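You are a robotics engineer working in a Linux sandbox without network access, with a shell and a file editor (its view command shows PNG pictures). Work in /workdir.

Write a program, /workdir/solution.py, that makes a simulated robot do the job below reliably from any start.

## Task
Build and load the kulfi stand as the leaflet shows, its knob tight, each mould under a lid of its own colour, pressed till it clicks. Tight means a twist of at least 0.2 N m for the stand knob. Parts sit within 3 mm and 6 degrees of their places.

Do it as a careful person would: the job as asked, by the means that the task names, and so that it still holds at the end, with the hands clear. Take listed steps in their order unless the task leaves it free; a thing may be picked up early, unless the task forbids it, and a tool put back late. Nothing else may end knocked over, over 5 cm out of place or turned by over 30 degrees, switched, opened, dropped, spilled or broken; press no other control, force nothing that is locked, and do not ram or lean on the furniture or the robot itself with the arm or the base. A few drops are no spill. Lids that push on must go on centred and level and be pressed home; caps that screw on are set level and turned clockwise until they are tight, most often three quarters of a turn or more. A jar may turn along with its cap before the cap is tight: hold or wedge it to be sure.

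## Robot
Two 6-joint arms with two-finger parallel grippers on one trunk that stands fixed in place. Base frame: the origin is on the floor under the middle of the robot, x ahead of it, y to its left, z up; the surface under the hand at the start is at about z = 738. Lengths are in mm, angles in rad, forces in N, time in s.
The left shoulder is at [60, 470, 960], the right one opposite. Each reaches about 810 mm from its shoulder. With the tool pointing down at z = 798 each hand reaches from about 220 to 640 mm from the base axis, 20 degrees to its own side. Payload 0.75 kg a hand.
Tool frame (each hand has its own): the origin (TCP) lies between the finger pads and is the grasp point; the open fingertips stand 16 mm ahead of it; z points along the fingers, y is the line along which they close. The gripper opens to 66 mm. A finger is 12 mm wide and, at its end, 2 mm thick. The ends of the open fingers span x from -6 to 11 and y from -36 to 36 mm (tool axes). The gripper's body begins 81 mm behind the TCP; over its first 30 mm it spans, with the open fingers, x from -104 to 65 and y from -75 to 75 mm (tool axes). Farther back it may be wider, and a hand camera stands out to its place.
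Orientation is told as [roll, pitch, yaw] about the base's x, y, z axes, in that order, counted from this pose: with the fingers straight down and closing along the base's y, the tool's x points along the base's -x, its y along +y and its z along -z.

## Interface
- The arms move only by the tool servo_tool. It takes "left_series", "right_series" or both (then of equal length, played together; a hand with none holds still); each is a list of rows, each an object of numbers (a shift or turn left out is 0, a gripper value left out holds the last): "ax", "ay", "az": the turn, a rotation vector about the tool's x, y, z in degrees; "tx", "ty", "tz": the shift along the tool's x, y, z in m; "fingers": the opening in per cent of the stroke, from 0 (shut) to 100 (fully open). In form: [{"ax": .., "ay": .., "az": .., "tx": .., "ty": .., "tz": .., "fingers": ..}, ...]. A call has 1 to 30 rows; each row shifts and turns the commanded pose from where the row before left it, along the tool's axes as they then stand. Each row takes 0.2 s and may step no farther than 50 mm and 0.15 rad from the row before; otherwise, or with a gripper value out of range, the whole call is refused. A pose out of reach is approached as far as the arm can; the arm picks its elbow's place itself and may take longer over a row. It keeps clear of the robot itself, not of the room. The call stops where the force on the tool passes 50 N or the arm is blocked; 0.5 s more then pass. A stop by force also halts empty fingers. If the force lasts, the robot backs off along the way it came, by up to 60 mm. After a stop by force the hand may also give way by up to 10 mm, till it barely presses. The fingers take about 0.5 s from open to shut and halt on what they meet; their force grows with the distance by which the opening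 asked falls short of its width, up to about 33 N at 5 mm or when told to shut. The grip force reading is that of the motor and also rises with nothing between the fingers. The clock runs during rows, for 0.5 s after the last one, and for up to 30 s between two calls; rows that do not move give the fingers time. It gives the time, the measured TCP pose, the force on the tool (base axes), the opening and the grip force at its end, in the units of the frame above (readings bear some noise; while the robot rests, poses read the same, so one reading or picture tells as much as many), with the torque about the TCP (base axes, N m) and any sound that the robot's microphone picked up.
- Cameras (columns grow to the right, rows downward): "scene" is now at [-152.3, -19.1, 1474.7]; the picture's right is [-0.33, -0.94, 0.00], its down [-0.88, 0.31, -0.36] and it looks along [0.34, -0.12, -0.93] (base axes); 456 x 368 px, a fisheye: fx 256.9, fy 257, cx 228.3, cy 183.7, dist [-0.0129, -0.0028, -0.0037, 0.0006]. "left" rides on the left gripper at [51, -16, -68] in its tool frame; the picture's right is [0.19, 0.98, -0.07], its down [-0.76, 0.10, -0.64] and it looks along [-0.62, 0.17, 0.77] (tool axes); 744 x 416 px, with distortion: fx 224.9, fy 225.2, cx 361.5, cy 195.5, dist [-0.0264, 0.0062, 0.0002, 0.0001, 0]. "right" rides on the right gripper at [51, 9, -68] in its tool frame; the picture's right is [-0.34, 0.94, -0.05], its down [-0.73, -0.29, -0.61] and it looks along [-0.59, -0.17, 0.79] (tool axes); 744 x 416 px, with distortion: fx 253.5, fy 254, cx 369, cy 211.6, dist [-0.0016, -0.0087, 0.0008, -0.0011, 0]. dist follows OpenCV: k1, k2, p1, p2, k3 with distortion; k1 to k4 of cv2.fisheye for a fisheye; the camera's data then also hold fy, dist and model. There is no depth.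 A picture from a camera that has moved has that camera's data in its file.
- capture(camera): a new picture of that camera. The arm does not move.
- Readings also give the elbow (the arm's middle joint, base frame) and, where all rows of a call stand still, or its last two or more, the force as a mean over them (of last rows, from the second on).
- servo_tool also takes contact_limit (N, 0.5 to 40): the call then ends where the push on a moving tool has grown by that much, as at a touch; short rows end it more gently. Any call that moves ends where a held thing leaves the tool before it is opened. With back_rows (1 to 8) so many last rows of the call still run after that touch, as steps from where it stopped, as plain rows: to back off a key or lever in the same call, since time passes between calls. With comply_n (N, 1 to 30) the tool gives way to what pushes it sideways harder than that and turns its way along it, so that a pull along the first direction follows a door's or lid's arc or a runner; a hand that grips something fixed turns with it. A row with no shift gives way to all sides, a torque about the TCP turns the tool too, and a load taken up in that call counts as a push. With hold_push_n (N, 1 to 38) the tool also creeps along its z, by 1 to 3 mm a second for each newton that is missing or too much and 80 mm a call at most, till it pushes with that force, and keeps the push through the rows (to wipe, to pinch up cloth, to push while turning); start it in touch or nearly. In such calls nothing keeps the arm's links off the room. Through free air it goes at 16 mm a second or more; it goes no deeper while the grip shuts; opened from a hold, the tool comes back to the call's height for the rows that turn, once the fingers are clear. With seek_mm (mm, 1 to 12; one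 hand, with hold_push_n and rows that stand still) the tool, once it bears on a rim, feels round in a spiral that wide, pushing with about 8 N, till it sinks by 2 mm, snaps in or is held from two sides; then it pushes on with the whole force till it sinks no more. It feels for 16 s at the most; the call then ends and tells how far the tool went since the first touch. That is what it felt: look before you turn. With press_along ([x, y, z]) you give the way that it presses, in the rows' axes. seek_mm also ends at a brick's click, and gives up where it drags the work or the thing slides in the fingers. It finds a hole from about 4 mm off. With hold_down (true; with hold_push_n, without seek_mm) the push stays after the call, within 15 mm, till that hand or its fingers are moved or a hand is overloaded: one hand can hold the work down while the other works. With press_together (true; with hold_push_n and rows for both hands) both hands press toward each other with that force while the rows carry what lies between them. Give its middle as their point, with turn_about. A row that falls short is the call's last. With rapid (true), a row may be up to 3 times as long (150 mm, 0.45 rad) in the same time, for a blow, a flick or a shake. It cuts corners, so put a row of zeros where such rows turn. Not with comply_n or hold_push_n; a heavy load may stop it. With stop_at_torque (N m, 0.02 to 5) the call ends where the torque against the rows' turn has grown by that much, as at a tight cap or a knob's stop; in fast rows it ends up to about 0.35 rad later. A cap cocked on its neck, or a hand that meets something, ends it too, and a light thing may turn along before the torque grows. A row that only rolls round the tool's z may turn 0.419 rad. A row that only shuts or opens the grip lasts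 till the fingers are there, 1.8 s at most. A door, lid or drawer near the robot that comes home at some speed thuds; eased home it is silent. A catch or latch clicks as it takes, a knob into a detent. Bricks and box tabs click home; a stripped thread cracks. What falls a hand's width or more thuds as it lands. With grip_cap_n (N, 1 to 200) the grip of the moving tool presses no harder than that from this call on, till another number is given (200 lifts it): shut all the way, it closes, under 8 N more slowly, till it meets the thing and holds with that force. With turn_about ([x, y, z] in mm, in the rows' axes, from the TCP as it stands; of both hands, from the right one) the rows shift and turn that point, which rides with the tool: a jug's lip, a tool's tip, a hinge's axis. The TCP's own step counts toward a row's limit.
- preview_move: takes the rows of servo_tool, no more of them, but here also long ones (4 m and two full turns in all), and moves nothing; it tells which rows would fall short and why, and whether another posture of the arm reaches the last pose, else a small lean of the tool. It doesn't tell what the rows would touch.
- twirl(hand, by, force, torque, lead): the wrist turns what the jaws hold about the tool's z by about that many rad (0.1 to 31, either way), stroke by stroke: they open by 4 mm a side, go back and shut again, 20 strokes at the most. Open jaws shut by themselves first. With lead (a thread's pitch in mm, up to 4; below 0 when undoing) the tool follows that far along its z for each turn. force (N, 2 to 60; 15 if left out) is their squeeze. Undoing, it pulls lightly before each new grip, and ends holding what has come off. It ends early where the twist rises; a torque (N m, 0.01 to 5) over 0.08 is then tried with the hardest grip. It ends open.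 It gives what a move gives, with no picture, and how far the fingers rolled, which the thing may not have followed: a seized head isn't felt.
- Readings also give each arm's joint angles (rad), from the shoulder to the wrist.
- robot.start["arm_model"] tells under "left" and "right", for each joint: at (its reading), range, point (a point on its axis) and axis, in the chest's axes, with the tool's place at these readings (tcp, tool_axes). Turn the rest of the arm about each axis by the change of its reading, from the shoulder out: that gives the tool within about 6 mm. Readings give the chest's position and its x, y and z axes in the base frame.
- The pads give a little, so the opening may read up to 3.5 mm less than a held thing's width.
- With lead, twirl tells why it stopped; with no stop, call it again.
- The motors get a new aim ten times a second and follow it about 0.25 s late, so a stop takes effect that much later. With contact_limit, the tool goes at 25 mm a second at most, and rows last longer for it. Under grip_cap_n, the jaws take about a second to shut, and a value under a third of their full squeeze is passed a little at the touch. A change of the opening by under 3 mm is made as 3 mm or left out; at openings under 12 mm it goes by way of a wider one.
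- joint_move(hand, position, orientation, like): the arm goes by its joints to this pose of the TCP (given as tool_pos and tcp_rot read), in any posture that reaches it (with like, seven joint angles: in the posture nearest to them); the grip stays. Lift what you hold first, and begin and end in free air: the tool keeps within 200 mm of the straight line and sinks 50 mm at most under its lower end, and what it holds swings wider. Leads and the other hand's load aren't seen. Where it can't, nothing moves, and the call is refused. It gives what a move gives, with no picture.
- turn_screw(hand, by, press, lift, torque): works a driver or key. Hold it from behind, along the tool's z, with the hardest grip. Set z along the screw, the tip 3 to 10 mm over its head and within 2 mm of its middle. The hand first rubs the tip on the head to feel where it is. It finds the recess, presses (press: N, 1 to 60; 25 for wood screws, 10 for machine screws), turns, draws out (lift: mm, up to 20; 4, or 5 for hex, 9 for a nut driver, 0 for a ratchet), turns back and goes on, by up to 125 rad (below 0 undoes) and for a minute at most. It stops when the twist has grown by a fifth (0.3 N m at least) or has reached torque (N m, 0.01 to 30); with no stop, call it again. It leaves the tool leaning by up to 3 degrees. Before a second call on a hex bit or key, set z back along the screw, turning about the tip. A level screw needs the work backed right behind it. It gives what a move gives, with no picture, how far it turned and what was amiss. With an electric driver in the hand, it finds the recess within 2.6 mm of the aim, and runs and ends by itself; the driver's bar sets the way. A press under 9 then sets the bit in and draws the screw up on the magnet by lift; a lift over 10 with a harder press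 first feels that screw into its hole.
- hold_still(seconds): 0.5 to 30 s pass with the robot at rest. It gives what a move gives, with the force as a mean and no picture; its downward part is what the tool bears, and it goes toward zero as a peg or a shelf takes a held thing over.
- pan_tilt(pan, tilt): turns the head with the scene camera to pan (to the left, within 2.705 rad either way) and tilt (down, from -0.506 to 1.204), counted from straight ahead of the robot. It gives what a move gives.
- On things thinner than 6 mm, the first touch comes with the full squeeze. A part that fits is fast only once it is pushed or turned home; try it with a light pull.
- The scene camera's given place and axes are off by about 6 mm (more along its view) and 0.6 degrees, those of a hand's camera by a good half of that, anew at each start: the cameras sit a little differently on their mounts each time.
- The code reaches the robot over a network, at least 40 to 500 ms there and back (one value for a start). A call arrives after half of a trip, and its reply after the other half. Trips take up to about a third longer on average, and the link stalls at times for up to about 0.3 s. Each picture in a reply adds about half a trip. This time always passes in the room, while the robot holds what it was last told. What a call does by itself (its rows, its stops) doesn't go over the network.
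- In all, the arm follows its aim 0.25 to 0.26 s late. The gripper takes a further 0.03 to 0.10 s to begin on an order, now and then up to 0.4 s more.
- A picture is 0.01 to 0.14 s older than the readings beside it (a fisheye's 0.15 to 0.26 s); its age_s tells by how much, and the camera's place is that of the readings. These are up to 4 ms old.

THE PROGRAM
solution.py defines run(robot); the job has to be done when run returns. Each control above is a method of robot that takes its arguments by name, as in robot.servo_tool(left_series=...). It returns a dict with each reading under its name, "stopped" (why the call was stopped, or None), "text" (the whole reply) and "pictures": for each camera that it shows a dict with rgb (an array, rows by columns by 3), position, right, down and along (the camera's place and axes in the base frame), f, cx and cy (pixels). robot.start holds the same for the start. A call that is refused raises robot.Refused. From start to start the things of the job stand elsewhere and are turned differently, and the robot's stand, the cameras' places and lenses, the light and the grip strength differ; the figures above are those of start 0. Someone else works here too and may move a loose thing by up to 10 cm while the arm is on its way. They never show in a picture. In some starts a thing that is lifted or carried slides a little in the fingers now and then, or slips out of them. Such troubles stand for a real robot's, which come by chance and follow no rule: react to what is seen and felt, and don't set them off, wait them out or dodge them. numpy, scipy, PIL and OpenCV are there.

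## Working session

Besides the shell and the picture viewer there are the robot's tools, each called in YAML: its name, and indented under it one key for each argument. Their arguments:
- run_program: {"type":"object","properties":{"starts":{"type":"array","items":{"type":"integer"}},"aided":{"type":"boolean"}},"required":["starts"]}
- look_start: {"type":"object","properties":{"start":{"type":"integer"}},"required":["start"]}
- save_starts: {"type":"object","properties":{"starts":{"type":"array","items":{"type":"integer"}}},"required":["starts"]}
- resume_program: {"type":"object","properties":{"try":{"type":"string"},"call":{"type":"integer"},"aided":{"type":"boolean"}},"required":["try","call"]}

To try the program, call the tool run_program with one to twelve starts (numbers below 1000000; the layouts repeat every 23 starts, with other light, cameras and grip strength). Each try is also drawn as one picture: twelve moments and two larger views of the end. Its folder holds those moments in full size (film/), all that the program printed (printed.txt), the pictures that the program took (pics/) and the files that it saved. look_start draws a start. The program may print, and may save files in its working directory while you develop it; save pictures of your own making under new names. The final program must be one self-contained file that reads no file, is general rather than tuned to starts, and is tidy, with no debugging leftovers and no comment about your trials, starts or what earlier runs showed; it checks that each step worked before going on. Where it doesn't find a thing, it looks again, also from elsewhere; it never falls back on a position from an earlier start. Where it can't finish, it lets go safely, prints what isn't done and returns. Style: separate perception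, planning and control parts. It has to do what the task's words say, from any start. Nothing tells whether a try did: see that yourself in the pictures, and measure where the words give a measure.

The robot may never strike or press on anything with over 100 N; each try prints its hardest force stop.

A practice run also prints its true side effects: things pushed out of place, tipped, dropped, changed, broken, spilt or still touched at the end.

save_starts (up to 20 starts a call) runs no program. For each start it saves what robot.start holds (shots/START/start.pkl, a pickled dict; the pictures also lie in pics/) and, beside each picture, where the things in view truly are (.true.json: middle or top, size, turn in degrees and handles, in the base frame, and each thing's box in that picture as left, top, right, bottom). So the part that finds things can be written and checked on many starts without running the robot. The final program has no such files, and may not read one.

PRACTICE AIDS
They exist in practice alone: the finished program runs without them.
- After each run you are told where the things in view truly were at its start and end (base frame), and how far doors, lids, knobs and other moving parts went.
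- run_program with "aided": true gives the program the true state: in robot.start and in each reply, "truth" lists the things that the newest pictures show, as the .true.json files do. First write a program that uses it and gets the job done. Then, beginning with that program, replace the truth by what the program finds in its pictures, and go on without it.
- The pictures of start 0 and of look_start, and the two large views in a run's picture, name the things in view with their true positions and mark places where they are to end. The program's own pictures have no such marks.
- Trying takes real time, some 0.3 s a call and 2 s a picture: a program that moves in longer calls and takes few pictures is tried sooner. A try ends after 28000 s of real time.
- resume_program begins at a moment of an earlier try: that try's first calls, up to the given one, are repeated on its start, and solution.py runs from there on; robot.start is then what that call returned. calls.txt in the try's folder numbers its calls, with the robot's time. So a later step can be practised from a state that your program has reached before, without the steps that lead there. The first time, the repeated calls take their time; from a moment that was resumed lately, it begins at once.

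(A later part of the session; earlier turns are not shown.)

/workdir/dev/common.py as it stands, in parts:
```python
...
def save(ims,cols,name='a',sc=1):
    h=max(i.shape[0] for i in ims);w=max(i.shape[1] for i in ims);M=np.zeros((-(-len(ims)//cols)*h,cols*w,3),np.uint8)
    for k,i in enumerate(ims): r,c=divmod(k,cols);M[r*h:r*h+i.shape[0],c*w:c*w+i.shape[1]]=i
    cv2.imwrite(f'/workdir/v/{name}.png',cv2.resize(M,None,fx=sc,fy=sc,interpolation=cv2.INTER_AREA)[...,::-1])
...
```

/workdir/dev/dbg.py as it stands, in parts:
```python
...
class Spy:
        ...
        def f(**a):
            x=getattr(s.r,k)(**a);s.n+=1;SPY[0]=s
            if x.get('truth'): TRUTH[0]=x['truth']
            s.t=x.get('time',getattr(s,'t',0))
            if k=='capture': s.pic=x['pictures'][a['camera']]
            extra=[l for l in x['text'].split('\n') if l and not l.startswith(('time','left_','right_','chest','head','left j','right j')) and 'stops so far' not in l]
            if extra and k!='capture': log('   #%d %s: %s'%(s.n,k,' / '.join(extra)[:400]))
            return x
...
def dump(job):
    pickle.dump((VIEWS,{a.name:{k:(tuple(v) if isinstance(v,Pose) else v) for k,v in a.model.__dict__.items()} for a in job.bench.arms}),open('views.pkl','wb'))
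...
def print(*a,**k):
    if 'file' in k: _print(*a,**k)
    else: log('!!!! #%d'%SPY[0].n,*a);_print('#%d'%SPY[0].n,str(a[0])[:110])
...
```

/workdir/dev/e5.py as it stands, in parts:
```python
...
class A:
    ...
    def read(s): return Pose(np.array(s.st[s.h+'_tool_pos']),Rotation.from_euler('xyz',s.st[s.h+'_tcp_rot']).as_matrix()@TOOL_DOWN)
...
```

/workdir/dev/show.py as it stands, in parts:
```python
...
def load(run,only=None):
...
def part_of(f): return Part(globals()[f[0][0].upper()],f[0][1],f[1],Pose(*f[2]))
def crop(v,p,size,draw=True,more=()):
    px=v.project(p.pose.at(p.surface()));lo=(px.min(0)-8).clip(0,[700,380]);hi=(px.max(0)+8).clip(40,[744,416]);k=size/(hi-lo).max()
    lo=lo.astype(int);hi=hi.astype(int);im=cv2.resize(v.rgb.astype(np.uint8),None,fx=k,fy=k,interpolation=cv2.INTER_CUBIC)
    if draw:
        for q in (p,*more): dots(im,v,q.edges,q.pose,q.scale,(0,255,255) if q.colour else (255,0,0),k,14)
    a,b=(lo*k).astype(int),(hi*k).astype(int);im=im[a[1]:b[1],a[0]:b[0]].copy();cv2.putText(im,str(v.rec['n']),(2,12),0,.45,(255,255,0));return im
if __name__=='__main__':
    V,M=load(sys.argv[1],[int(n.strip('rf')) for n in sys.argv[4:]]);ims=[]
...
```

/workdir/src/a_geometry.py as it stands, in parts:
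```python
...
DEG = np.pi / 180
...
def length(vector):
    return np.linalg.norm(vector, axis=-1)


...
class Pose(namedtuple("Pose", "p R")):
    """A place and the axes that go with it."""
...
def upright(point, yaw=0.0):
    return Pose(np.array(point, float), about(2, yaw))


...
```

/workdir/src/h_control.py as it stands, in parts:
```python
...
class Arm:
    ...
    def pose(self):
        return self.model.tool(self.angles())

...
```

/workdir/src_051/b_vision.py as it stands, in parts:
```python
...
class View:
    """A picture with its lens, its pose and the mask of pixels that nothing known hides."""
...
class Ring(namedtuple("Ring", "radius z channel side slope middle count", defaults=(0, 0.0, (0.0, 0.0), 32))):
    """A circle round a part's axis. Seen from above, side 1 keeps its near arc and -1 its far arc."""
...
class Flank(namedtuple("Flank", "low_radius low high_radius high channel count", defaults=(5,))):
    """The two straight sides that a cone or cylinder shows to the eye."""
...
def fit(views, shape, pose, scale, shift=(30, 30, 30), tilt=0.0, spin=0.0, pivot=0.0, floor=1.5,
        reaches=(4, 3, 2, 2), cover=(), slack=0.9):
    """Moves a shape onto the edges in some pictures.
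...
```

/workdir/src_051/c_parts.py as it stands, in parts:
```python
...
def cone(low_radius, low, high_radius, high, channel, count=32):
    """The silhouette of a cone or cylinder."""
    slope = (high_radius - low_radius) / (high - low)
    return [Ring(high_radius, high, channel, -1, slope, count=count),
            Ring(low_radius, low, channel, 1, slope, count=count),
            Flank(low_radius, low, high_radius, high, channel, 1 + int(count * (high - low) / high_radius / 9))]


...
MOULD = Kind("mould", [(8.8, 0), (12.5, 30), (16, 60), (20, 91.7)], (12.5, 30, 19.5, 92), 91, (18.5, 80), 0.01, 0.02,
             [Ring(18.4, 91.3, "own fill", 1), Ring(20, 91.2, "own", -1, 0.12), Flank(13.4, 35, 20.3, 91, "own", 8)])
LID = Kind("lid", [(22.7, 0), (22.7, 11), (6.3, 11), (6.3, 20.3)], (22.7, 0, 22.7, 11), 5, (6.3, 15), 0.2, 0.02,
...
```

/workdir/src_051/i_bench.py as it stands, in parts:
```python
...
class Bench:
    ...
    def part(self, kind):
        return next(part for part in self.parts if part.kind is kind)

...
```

View /workdir/v/a.png

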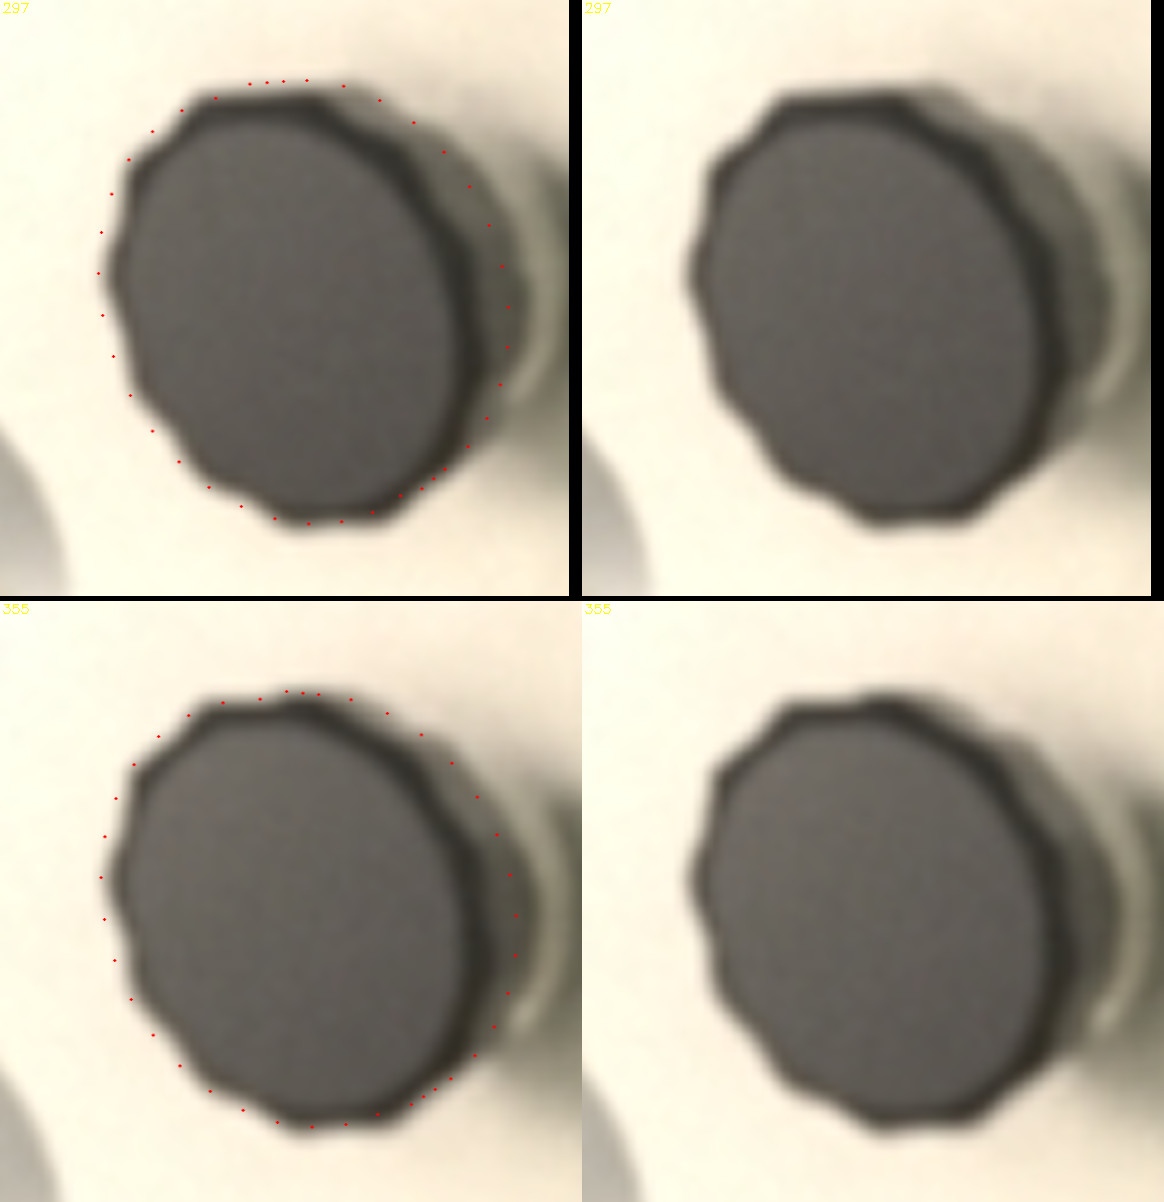

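```bash
cd /workdir && cat dev/common.py; cat > dev/t40.py <<'E'
from show import *
V,M=load(sys.argv[1],[int(n) for n in sys.argv[2:]]);ims=[]
for n in sys.argv[2:]:
    v=V[int(n)];p=part_of(v.rec['fits'][0])
    ims+= [crop(v,p,480,True),crop(v,p,480,False)]
save(ims,4)
E
python dev/t40.py 052_start186 297 355; cat src/b_vision.py
```

```text
import pickle,sys,glob,time
exec(''.join(open(f).read() for f in sorted(glob.glob('/workdir/src/*.py'))))
exec(open('/workdir/dev/e6.py').read().split('def run')[0])
np.set_printoptions(suppress=True,linewidth=220,precision=2)
def dots(im,view,shape,pose,u,col,k=1,r=10):
    for p in view.project(pose.at(outline(view,shape,pose,u).points)): cv2.circle(im,tuple((((p+.5)*k-.5)*16).clip(-1e5,1e5).astype(int).tolist()),r,col,-1,cv2.LINE_AA,4)
def save(ims,cols,name='a',sc=1):
    h=max(i.shape[0] for i in ims);w=max(i.shape[1] for i in ims);M=np.zeros((-(-len(ims)//cols)*h,cols*w,3),np.uint8)
    for k,i in enumerate(ims): r,c=divmod(k,cols);M[r*h:r*h+i.shape[0],c*w:c*w+i.shape[1]]=i
    cv2.imwrite(f'/workdir/v/{name}.png',cv2.resize(M,None,fx=sc,fy=sc,interpolation=cv2.INTER_AREA)[...,::-1])
def surveys(only=None):
    for s in only or (3,4,6,8,9,12,14,15,17,19,21,23):
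        st,T,log=pickle.load(open(f'/workdir/runs/011_start{s}/log.pkl','rb'));yield s,st,true_parts(T),log
def surveyed(only=None):
    C=pickle.load(open('/workdir/dev/surv.pkl','rb'))
    for s,st,P,log in surveys(only):
        head,M,parts,X=C[s];parts=[Part(globals()[k.upper()],*a) for k,*a in parts]
        for p in P: p.pose=X.inverse()@p.pose
        yield s,head.view(log[0][1]),[M[c].view(p,66) for c,p,r in log[1:]],M,parts,P
import io
class Un(pickle.Unpickler):
    def persistent_load(s,k): return None if k=='robot' else globals()[k]
def ck(run,name): return Un(io.BytesIO(pickle.load(open(glob.glob(f'/workdir/runs/{run}*/ck_{name}.pkl')[0],'rb'))[1])).load()
# ----------------------------------------------------------------------------------------------
# Perception: pictures, outlines of round parts and how to fit them
# ----------------------------------------------------------------------------------------------

COLOURS = ("yellow", "pink", "green")

# Mixes of red, green and blue that are high inside an outline and low outside of it. With "hue" after
# its name, a mix is taken relative to the brightness, so that it holds in the shade too.
CHANNELS = {
    "yellow": (0.45, 0.45, -0.9),
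    "pink": (0.9, -1.35, 0.45),
    "green": (-1.1, 1.4, -0.3),
    "yellow fill": (0.2, 0.4, 1.0),
    "pink fill": (0.1, 0.8, 0.3),
    "green fill": (0.6, 0.3, 0.1),
    "light": (0.33, 0.34, 0.33),
    "dark": (-0.33, -0.34, -0.33),
}


def sample(image, pixels, outside=0.0):
    """Values of an image at pixels of any shape, interpolated."""
    flat = pixels.reshape(-1, 2).astype(np.float32)
    count = len(flat)
    grid = np.pad(flat, ((0, -count % 256), (0, 0))).reshape(-1, 256, 2)
    values = cv2.remap(image, grid, None, cv2.INTER_LINEAR, borderValue=(outside,) * 4)
    return values.reshape((-1,) + image.shape[2:])[:count].reshape(pixels.shape[:-1] + image.shape[2:])


class View:
    """A picture with its lens, its pose and the mask of pixels that nothing known hides."""

    def __init__(self, picture):
        self.rgb = picture["rgb"].astype(np.float32)
        left, _, right = np.linalg.svd(np.column_stack([picture[k] for k in ("right", "down", "along")]))
        self.pose = Pose(np.array(picture["position"], float), left @ right)
        self.focal = np.array([picture["f"], picture.get("fy", picture["f"])])
        self.centre = np.array([picture["cx"], picture["cy"]]) - 0.5
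        self.distortion = np.array(picture.get("dist", np.zeros(5)), float)
        self.fisheye = picture.get("model") == "fisheye"
        self.clear = np.pad(np.ones(np.subtract(self.rgb.shape[:2], 6), np.float32), 3)
        self.model = self.state = None      # what carries the camera, and how that stood
        self.masks = {}

    def project(self, points):
        return self.pixels(self.pose.local(points))

    def pixels(self, local):
        """Pixels of points that are given in the camera's own frame."""
        x, y, z = np.moveaxis(local, -1, 0)
        if self.fisheye:
            radius = np.hypot(x, y) + 1e-9
            angle = np.arctan2(radius, z)
            gain = angle * np.polyval([*self.distortion[::-1], 1], angle**2) / radius
            return local[..., :2] * gain[..., None] * self.focal + self.centre
        x, y = x / np.maximum(z, 0.1), y / np.maximum(z, 0.1)
        k1, k2, p1, p2, k3 = self.distortion
        square = np.minimum(x * x + y * y, 1.3 * np.sum((self.centre / self.focal) ** 2))
        bound = square / (x * x + y * y + 1e-12)
        gain = 1 + square * (k1 + square * (k2 + square * k3)) + 2 * bound * (p1 * y + p2 * x)
        return np.stack([x * gain + p2 * square, y * gain + p1 * square], -1) * self.focal + self.centre

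    def rays(self, pixels):
        lens = np.array([[self.focal[0], 0, self.centre[0]], [0, self.focal[1], self.centre[1]], [0, 0, 1]])
        undistort = cv2.fisheye.undistortPoints if self.fisheye else cv2.undistortPoints
        flat = undistort(np.array(pixels, float).reshape(-1, 1, 2), lens, self.distortion).reshape(-1, 2)
        return unit(np.column_stack([flat, np.ones(len(flat))]) @ self.pose.R.T)

    def on_plane(self, pixels, height):
        rays = self.rays(pixels)
        return self.pose.p + rays * ((height - self.pose.p[2]) / np.minimum(rays[:, 2], -1e-3))[:, None]

    def pixel_size(self, point):
        return length(point - self.pose.p) / self.focal[0]

    def visible(self, pixels):
        return sample(self.clear, pixels) > 0.99

    def hull(self, points, grow=0):
        """Mask of the convex body with these corners, grown by some pixels."""
        outline = cv2.convexHull(np.clip(self.project(points), -5000, 5000).round().astype(np.int32))
        mask = cv2.fillConvexPoly(np.zeros(self.clear.shape, np.uint8), outline, 1)
        if grow:
            cv2.polylines(mask, [outline], True, 1, 2 * grow)
        return mask > 0

    @lru_cache(maxsize=36)
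    def gradient(self, channel, blur):
        if channel in self.masks:
            image = self.masks[channel].astype(np.float32) * 20
        elif channel == "any":
            image = cv2.transform(self.rgb, np.float32([[0.33, 0.34, 0.33], [1.2, -1.2, 0], [0.5, 0.5, -1.0]]))
        else:
            image = cv2.transform(self.rgb, np.float32([CHANNELS[channel.removesuffix(" hue")]]))
        if channel.endswith(" hue"):
            image *= 130 / (cv2.transform(self.rgb, np.float32([CHANNELS["light"]])) + 30)
        image = cv2.GaussianBlur(image, (0, 0), blur)
        return [np.atleast_3d(cv2.Sobel(image, cv2.CV_32F, 1 - k, k, scale=1 / 8)) for k in (0, 1)]

    def edge_strength(self, pixels, normals, channels, blur):
        """Fall per pixel along each point's outward normal; pixels is [point, trial, 2]."""
        strength = np.zeros(pixels.shape[:2], np.float32)
        for channel in set(channels):
            chosen = channels == channel
            slopes = self.gradient(channel, blur)
            fall = -sum(sample(slopes[k], pixels[chosen]) * normals[chosen, k, None, None] for k in (0, 1))
            strength[chosen] = length(fall) if channel == "any" else fall[..., 0]
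        return strength


class Ring(namedtuple("Ring", "radius z channel side slope middle count", defaults=(0, 0.0, (0.0, 0.0), 32))):
    """A circle round a part's axis. Seen from above, side 1 keeps its near arc and -1 its far arc."""

    def trace(self, eye):
        outward = heading((np.arange(self.count) + 0.5) * 2 * np.pi / self.count)
        points = outward * self.radius + [*self.middle, self.z]
        facing = np.sum((outward - self.slope * UP) * (eye - points), axis=1)
        keep = facing * self.side * (eye[2] - self.z) >= 0
        return points[keep], np.cross(UP, outward[keep]), outward[keep]


class Flank(namedtuple("Flank", "low_radius low high_radius high channel count", defaults=(5,))):
    """The two straight sides that a cone or cylinder shows to the eye."""

    def trace(self, eye):
        slope = (self.high_radius - self.low_radius) / (self.high - self.low)
        ratio = (self.low_radius + slope * (eye[2] - self.low)) / max(length(eye[:2]), 1e-6)
        count = self.count if abs(ratio) < 0.9 else 0
        sides = bearing(eye) + np.arccos(np.clip(ratio, -1, 1)) * np.repeat([-1, 1], count)
        rise = np.tile((np.arange(count) + 0.5) / self.count * (self.high - self.low), 2)[:, None]
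        outward = heading(sides)
        return outward * (self.low_radius + slope * rise) + UP * (self.low + rise), UP + slope * outward, outward


class Line(namedtuple("Line", "start end outward channel count", defaults=(8,))):
    """A straight edge."""

    def trace(self, eye):
        along = np.subtract(self.end, self.start)
        points = self.start + along * ((np.arange(self.count) + 0.5) / self.count)[:, None]
        return points, np.tile(unit(along), (self.count, 1)), np.tile(self.outward, (self.count, 1))


Outline = namedtuple("Outline", "points normals channels exposed")
Match = namedtuple("Match", "score pose")
Fit = namedtuple("Fit", "pose support seen")
SIZE_DOUBT = 0.004


def outline(view, shape, pose, scale, cover=()):
    """A shape's edge points in its own frame, their outward normals in the picture, and which of
    them are not hidden by the parts in cover."""
    traces = [edge.trace(pose.local(view.pose.p) / scale) for edge in shape]
    points, along, outward = (np.concatenate(column) for column in zip(*traces))
    points = points * scale
    pixels = view.project(pose.at(points))
    normals = unit(view.project(pose.at(points + 0.1 * along)) - pixels)[:, ::-1] * [1, -1]
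    normals *= np.sign(np.sum(normals * (view.project(pose.at(points + 0.1 * outward)) - pixels), 1))[:, None]
    exposed = np.ones(len(points), bool)
    for part in cover:
        exposed &= ~part.hides(pose.at(points), view.pose.p)
    return Outline(points, normals, np.repeat([edge.channel for edge in shape], [len(t[0]) for t in traces]), exposed)


def match_scores(view, shape, pose, scale, shifts, blur=1.4, hidden=0.3, cover=()):
    """How well the outline lies on edges (up to 1) for each shift of the pose."""
    model = outline(view, shape, pose, scale, cover)
    pixels = view.project(pose.at(model.points)[:, None] + shifts)
    strength = np.tanh(view.edge_strength(pixels, model.normals, model.channels, blur) * blur / 7)
    return np.where(view.visible(pixels) & model.exposed[:, None], strength, hidden).mean(axis=0)


def level_grid(radius, step):
    ticks = step * np.arange(-int(radius / step), int(radius / step) + 1)
    grid = np.stack(np.meshgrid(ticks, ticks, 0.0), -1).reshape(-1, 3)
    return grid[length(grid) <= radius]


def search(views, shape, axes, scale, places, count=1, **matching):
    """The places, among the given ones, where a shape matches some pictures best."""
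    scores = np.zeros(len(places))
    for view in views:
        cells = np.round(level(places - places.mean(axis=0)) / (0.2 * length(places.mean(axis=0) - view.pose.p)))
        cells = cells @ [1, 1000, 0]
        for inside in cells == np.unique(cells)[:, None]:
            middle = places[inside].mean(axis=0)
            scores[inside] += match_scores(view, shape, Pose(middle, axes), scale, places[inside] - middle, **matching)
    found = []
    for _ in range(count):
        best = scores.argmax()
        found.append(Match(scores[best] / len(views), Pose(places[best], axes)))
        scores[length(places - places[best]) < 30] = -1
    return found


def best_first(matches):
    return sorted(matches, key=lambda match: -match.score)


def nearest_edges(view, model, pixels, reach, floor):
    """For each outline point, the offset along its normal to the best edge, and whether it has one."""
    offsets = np.arange(-reach - 0.5, reach + 0.6, 0.5)
    trials = pixels[:, None] + model.normals[:, None] * offsets[:, None]
    strength = view.edge_strength(trials, model.normals, model.channels, 0.7) * view.visible(trials)
    before, middle, after = strength[:, :-2], strength[:, 1:-1], strength[:, 2:]
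    peaks = (middle > before) & (middle >= after) & (middle > floor) & (before * after != 0)
    best = np.argmax(peaks * middle / (1 + (offsets[1:-1] / reach) ** 2), axis=1)
    before, middle, after, found = (a[np.arange(len(best)), best] for a in (before, middle, after, peaks))
    between = 0.25 * (after - before) / np.maximum(2 * middle - before - after, 1e-6)
    return np.where(found, offsets[best + 1] + between, 0.0), found & model.exposed


def edge_slopes(view, points, normals, centre):
    """How far edge points move along their normals as their body shifts, turns or grows about a centre."""
    moved = view.project(points[:, None] + 0.01 * np.eye(3)) - view.project(points)[:, None]
    by_shift = np.einsum("nkc,nc->nk", moved, normals) / 0.01
    arms = points - centre
    return np.column_stack([by_shift, np.cross(arms, by_shift), np.sum(arms * by_shift, axis=1)])


def fit(views, shape, pose, scale, shift=(30, 30, 30), tilt=0.0, spin=0.0, pivot=0.0, floor=1.5,
        reaches=(4, 3, 2, 2), cover=(), slack=0.9):
    """Moves a shape onto the edges in some pictures.

    shift, tilt and spin say how far it may be off; it turns about its axis' point at height pivot.
    support is the share of the visible outline that lies within slack pixels of edges, seen the share
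    that is visible.
    """
    prior = np.diag(1 / np.square(np.maximum([*shift, tilt, tilt, spin, SIZE_DOUBT], 1e-6)))
    total = np.zeros(7)
    for reach in reaches:
        centre = pose.at(pivot * scale * UP)
        rows = []
        for view in views:
            model = outline(view, shape, pose, scale * (1 + total[6]), cover)
            points = pose.at(model.points - total[6] * pivot * scale * UP)
            pixels = view.project(points)
            rows.append((edge_slopes(view, points, model.normals, centre), view.visible(pixels) & model.exposed,
                         *nearest_edges(view, model, pixels, reach, floor)))
        slopes, visible, offsets, found = (np.concatenate(column) for column in zip(*rows))
        errors = np.zeros(len(offsets))
        for spread in (reach, reach / 2, reach / 4, reach / 4):
            weighted = slopes.T * (found / (1 + (errors / spread) ** 2) / 0.5**2)
            step = np.linalg.solve(weighted @ slopes + prior, weighted @ offsets - prior @ total)
            errors = offsets - slopes @ step
        total += step
        rotation = turn(step[3:6])
        pose = Pose(centre + step[:3] + rotation @ (pose.p - centre), rotation @ pose.R)
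    return Fit(pose, np.sum(found & visible & (abs(errors) < slack)) / max(visible.sum(), 1), visible.mean())
```

View /workdir/v/a.png

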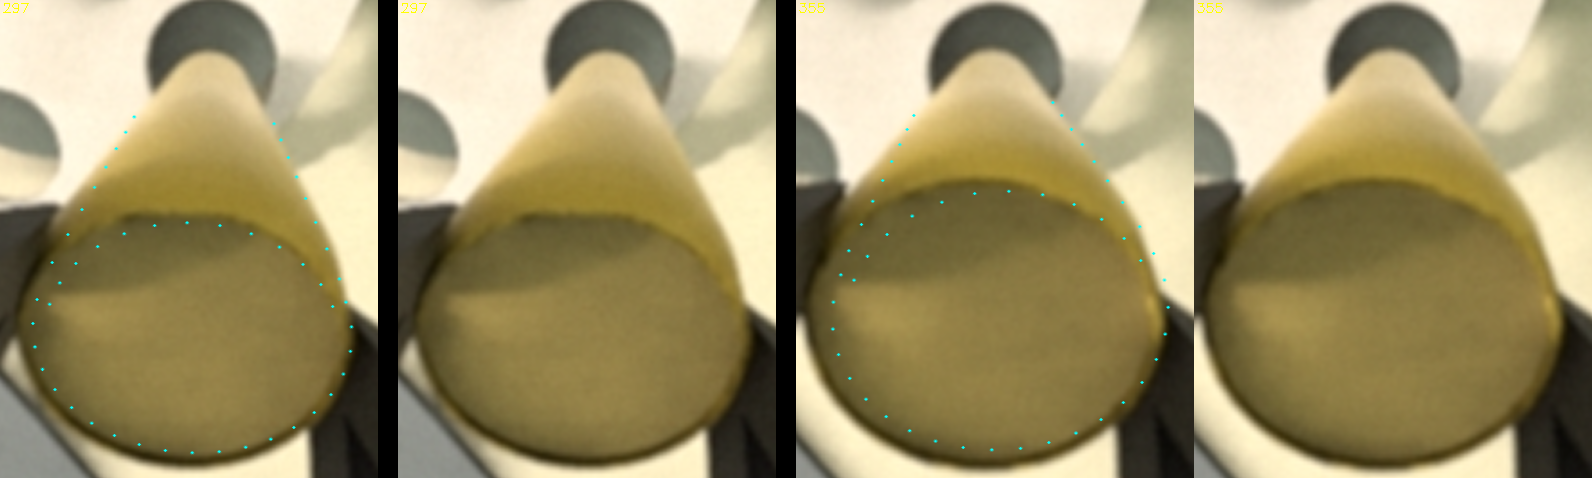

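```bash
cd /workdir && cat > dev/t41.py <<'E'
from show import *
import re,os
D=[]
for run in sorted(os.listdir('/workdir/runs')):
    if run[:3] not in('036','040','041','045','050','051','052') or not os.path.exists(f'/workdir/runs/{run}/views.pkl'): continue
    L=open(f'/workdir/runs/{run}/out.txt').read().split('\n');want={}
    for i,l in enumerate(L):
        m=re.match(r'  fit find_hold (\w+) mould \[(\d+)\] sup (\S+) seen \S+ p \[(.*?)\] d \[(.*?)\]',l)
        if m and L[i-1].startswith('  take'):
            p=np.array(m[4].split(),float);d=np.array(m[5].split(),float);dz=None
            for k in L[i+1:i+9]:
                mm=re.match(r'  lower . .*#\d+ \[(.*?)\].* to \[(.*?)\]',k)
                if mm: dz=float(mm[1].split()[2])-float(mm[2].split()[2]);break
            want[int(m[2])]=(p,d,dz)
    if not want: continue
    V,M=load(run,list(want))
    for n,(p,d,dz) in want.items():
        if n not in V: continue
        v=V[n];f=v.rec['fits'][0]
        if Pose(*f[2]).R[2,2]<.9: continue
        D.append((run,n,f,p,d,dz,dict(rgb=v.rgb.astype(np.uint8),clear=v.clear.astype(np.uint8),pose=tuple(v.pose),focal=v.focal,centre=v.centre,distortion=v.distortion,fisheye=False,masks={})))
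pickle.dump(D,open('/workdir/dev/held.pkl','wb'));print(len(D))
E
cd dev && time python t41.py
```

```text
207
real	0m3.163s
user	0m2.022s
sys	0m1.282s
```

```bash
cd /workdir/dev && cat > t42.py <<'E'
from show import *
D=pickle.load(open('/workdir/dev/held.pkl','rb'))
def mk(d):
    v=View.__new__(View);v.__dict__.update(d);v.rgb=v.rgb.astype(np.float32);v.clear=v.clear.astype(np.float32);v.pose=Pose(*v.pose);return v
VAR={'now':MOULD.edges,
'hue':[Ring(18.4, 91.3, "own fill", 1), Ring(20, 91.2, "own hue", -1, 0.12), Flank(13.4, 35, 20.3, 91, "own hue", 8)],
'any+hue':[Ring(18.4, 91.3, "any", 1), Ring(20, 91.2, "own hue", -1, 0.12), Flank(13.4, 35, 20.3, 91, "own hue", 8)],
'any':[Ring(18.4, 91.3, "any", 1), Ring(20, 91.2, "any", -1, 0.12), Flank(13.4, 35, 20.3, 91, "any", 8)],
'any2':[Ring(18.4, 91.3, "any", 1), Ring(20, 91.2, "any", -1, 0.12), Flank(13.4, 35, 20.3, 91, "own hue", 8)],
'cone':cone(8.8, 0, 20.2, 91.2, "own hue"),
}
if __name__=='__main__':
  R={k:[] for k in VAR}
  for run,n,f,p,d,dz,vd in D:
    v=mk(vd);part=part_of(f)
    for k,E in VAR.items():
        E=[e._replace(channel=e.channel.replace('own',part.colour)) for e in E]
        g=fit([v],E,upright(p-d),part.scale,(3,3,3),0.1,0,80,reaches=(10,7,4,3,2,2))
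        dd=g.pose.p-(p-d)
        R[k].append([g.support,dd[2],length(g.pose.R[:2,2])/DEG,np.nan if dz is None else dz+g.pose.p[2]-p[2]])
  for k,r in R.items():
    r=np.array(r);print(k)
    for j,nm in enumerate(['sup','dz','tilt','rest']): print('   ',nm,np.nanpercentile(r[:,j],[0,2,10,50,90,98,100]),'sd %.2f'%np.nanstd(r[:,j]))
  pickle.dump(R,open('heldR.pkl','wb'))
E
python t42.py
```

```text
now
    sup [0.41 0.54 0.66 0.82 0.92 0.97 1.  ] sd 0.11
    dz [-6.99 -3.85 -0.27  0.67  1.21  2.09  3.63] sd 1.20
    tilt [0.04 0.14 0.3  0.76 1.97 4.26 6.23] sd 0.92
    rest [-6.34 -3.15 -1.06 -0.07  0.62  1.09  1.38] sd 1.01
hue
    sup [0.56 0.62 0.7  0.82 0.91 0.97 0.97] sd 0.08
    dz [-7.98 -2.16 -1.23 -0.31  0.49  1.43  6.21] sd 1.11
    tilt [0.05 0.09 0.23 0.77 2.03 3.24 5.  ] sd 0.81
    rest [-4.62 -2.85 -2.15 -1.04 -0.13  0.44  1.46] sd 0.82
any+hue
    sup [0.62 0.69 0.76 0.85 0.92 0.97 1.  ] sd 0.07
    dz [-8.03 -2.1  -1.11 -0.26  0.49  1.44  6.03] sd 1.09
    tilt [0.04 0.09 0.22 0.71 1.7  2.99 4.29] sd 0.71
    rest [-4.61 -2.79 -2.03 -1.05 -0.14  0.44  1.46] sd 0.79
any
    sup [0.49 0.6  0.66 0.8  0.88 0.93 0.97] sd 0.09
    dz [-6.54 -3.19 -2.32 -0.22  0.52  1.23  4.48] sd 1.24
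    tilt [0.06 0.12 0.33 1.01 2.53 3.14 6.37] sd 0.96
    rest [-4.46 -3.75 -2.87 -1.08 -0.06  0.42 10.73] sd 1.36
any2
    sup [0.32 0.65 0.7  0.83 0.91 0.97 0.97] sd 0.09
    dz [-7.13 -3.46 -2.48 -0.47  0.33  1.03  4.46] sd 1.24
    tilt [0.03 0.13 0.3  0.97 2.42 4.24 5.86] sd 0.99
    rest [-4.97 -3.99 -3.09 -1.3  -0.3   0.36 11.16] sd 1.38
cone
    sup [0.5  0.63 0.72 0.91 0.98 1.   1.  ] sd 0.10
    dz [-6.1  -1.61 -0.75 -0.06  0.55  1.61  6.27] sd 0.92
    tilt [0.11 0.23 0.58 1.59 2.97 5.66 8.75] sd 1.19
    rest [-4.68 -2.46 -1.69 -0.78  0.03  0.46  8.68] sd 0.99
```

```bash
cd /workdir/dev && cat > t43.py <<'E'
from t42 import *
R=pickle.load(open('heldR.pkl','rb'));ims=[]
for i,(run,n,f,p,d,dz,vd) in enumerate(D):
    a,b=R['now'][i],R['any+hue'][i]
    if max(abs(a[1]),abs(b[1]))>2.3 or max(a[2],b[2])>3.2 or b[3]<-2.6:
        print(run,n,f[0][1],np.array(a),np.array(b),np.array(R['cone'][i]))
        v=mk(vd);v.rec=dict(n=n);part=part_of(f)
        E=[e._replace(channel=e.channel.replace('own',part.colour)) for e in VAR['any+hue']]
        part.pose=fit([v],E,upright(p-d),part.scale,(3,3,3),0.1,0,80,reaches=(10,7,4,3,2,2)).pose
        ims.append(crop(v,part,300))
save(ims,6)
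E
python t43.py
```

```text
036_start119 409 yellow [ 0.77 -0.5   0.63 -1.5 ] [ 0.91 -1.8   1.23 -2.8 ] [ 0.88 -1.49  0.91 -2.49]
036_start140 351 green [ 0.54 -2.36  2.74 -3.16] [ 0.83 -0.2   0.1  -1.  ] [ 0.74 -0.04  1.53 -0.84]
040_start150 380 yellow [ 0.86  0.53  0.75 -0.57] [ 0.89 -1.5   0.57 -2.6 ] [ 0.81 -1.01  0.47 -2.11]
040_start157 437 green [ 0.61 -0.23  1.17 -1.03] [ 0.86 -2.14  1.16 -2.94] [ 0.55 -3.68  2.93 -4.48]
041_start144 380 yellow [0.58 0.54 4.9  0.14] [ 0.86 -1.04  0.55 -1.44] [ 0.91 -0.51  0.59 -0.91]
041_start168 282 pink [ 0.85  0.27  0.76 -3.93] [ 0.85 -0.41  0.87 -4.61] [ 0.93 -0.48  2.14 -4.68]
045_start170 411 green [ 0.54 -3.05  2.21 -3.05] [ 0.86 -0.68  0.16 -0.68] [ 0.78 -0.36  0.63 -0.36]
045_start174 459 green [ 0.78 -3.96  2.86 -3.76] [ 0.97 -0.91  0.6  -0.71] [ 0.72 -0.71  0.63 -0.51]
045_start174 548 green [ 0.66 -1.79  1.55 -2.69] [ 0.65 -0.48  3.24 -1.38] [ 0.79 -0.31  1.13 -1.21]
045_start174 579 yellow [ 0.89 -0.84  1.3  -2.04] [ 0.89 -1.61  0.82 -2.81] [ 0.91 -1.58  0.64 -2.78]
050_start192 345 pink [ 0.88  2.1   4.22 -0.2 ] [ 0.91  1.47  4.09 -0.83] [ 0.81  1.35  4.64 -0.95]
050_start194 333 yellow [ 0.79  2.02  3.57 -0.08] [ 0.79  0.95  2.93 -1.15] [ 0.98  1.3   3.23 -0.8 ]
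050_start194 454 green [ 0.85 -2.74  1.83  0.36] [ 0.85 -3.65  2.47 -0.55] [ 0.67 -3.54  1.2  -0.44]
051_start200 381 pink [0.94 2.31 4.27 0.41] [ 0.91  1.68  4.29 -0.22] [ 0.98  1.65  4.5  -0.25]
051_start200 421 yellow [ 0.41  3.63  6.23 -2.57] [ 0.75  6.03  3.68 -0.17] [0.92 6.27 4.79 0.07]
051_start200 533 green [0.85 2.6  2.73 1.1 ] [0.8  1.89 2.37 0.39] [0.81 1.85 3.45 0.35]
051_start206 441 green [ 0.87 -6.99  1.61 -0.29] [ 0.85 -8.03  1.64 -1.33] [0.59 1.98 0.41 8.68]
051_start206 525 green [ 0.82 -1.41  0.83 -1.91] [ 0.83 -2.44  1.88 -2.94] [ 0.67 -2.82  1.86 -3.32]
052_start186 297 yellow [ 0.67 -4.54  4.3  -6.34] [ 0.94 -0.26  0.18 -2.06] [ 0.83 -0.06  0.43 -1.86]
052_start186 355 yellow [ 0.47 -5.66  4.52 -6.26] [ 0.97 -0.47  0.96 -1.07] [ 0.89 -0.43  2.16 -1.03]
052_start187 287 green [ 0.61 -5.24  3.12 -0.74] [ 0.62 -6.55  2.82 -2.05] [ 0.75 -6.1   3.23 -1.6 ]
052_start187 399 pink [ 0.94  3.34  3.3  -0.56] [ 0.84  2.98  2.59 -0.92] [ 0.9   2.69  4.35 -1.21]
```

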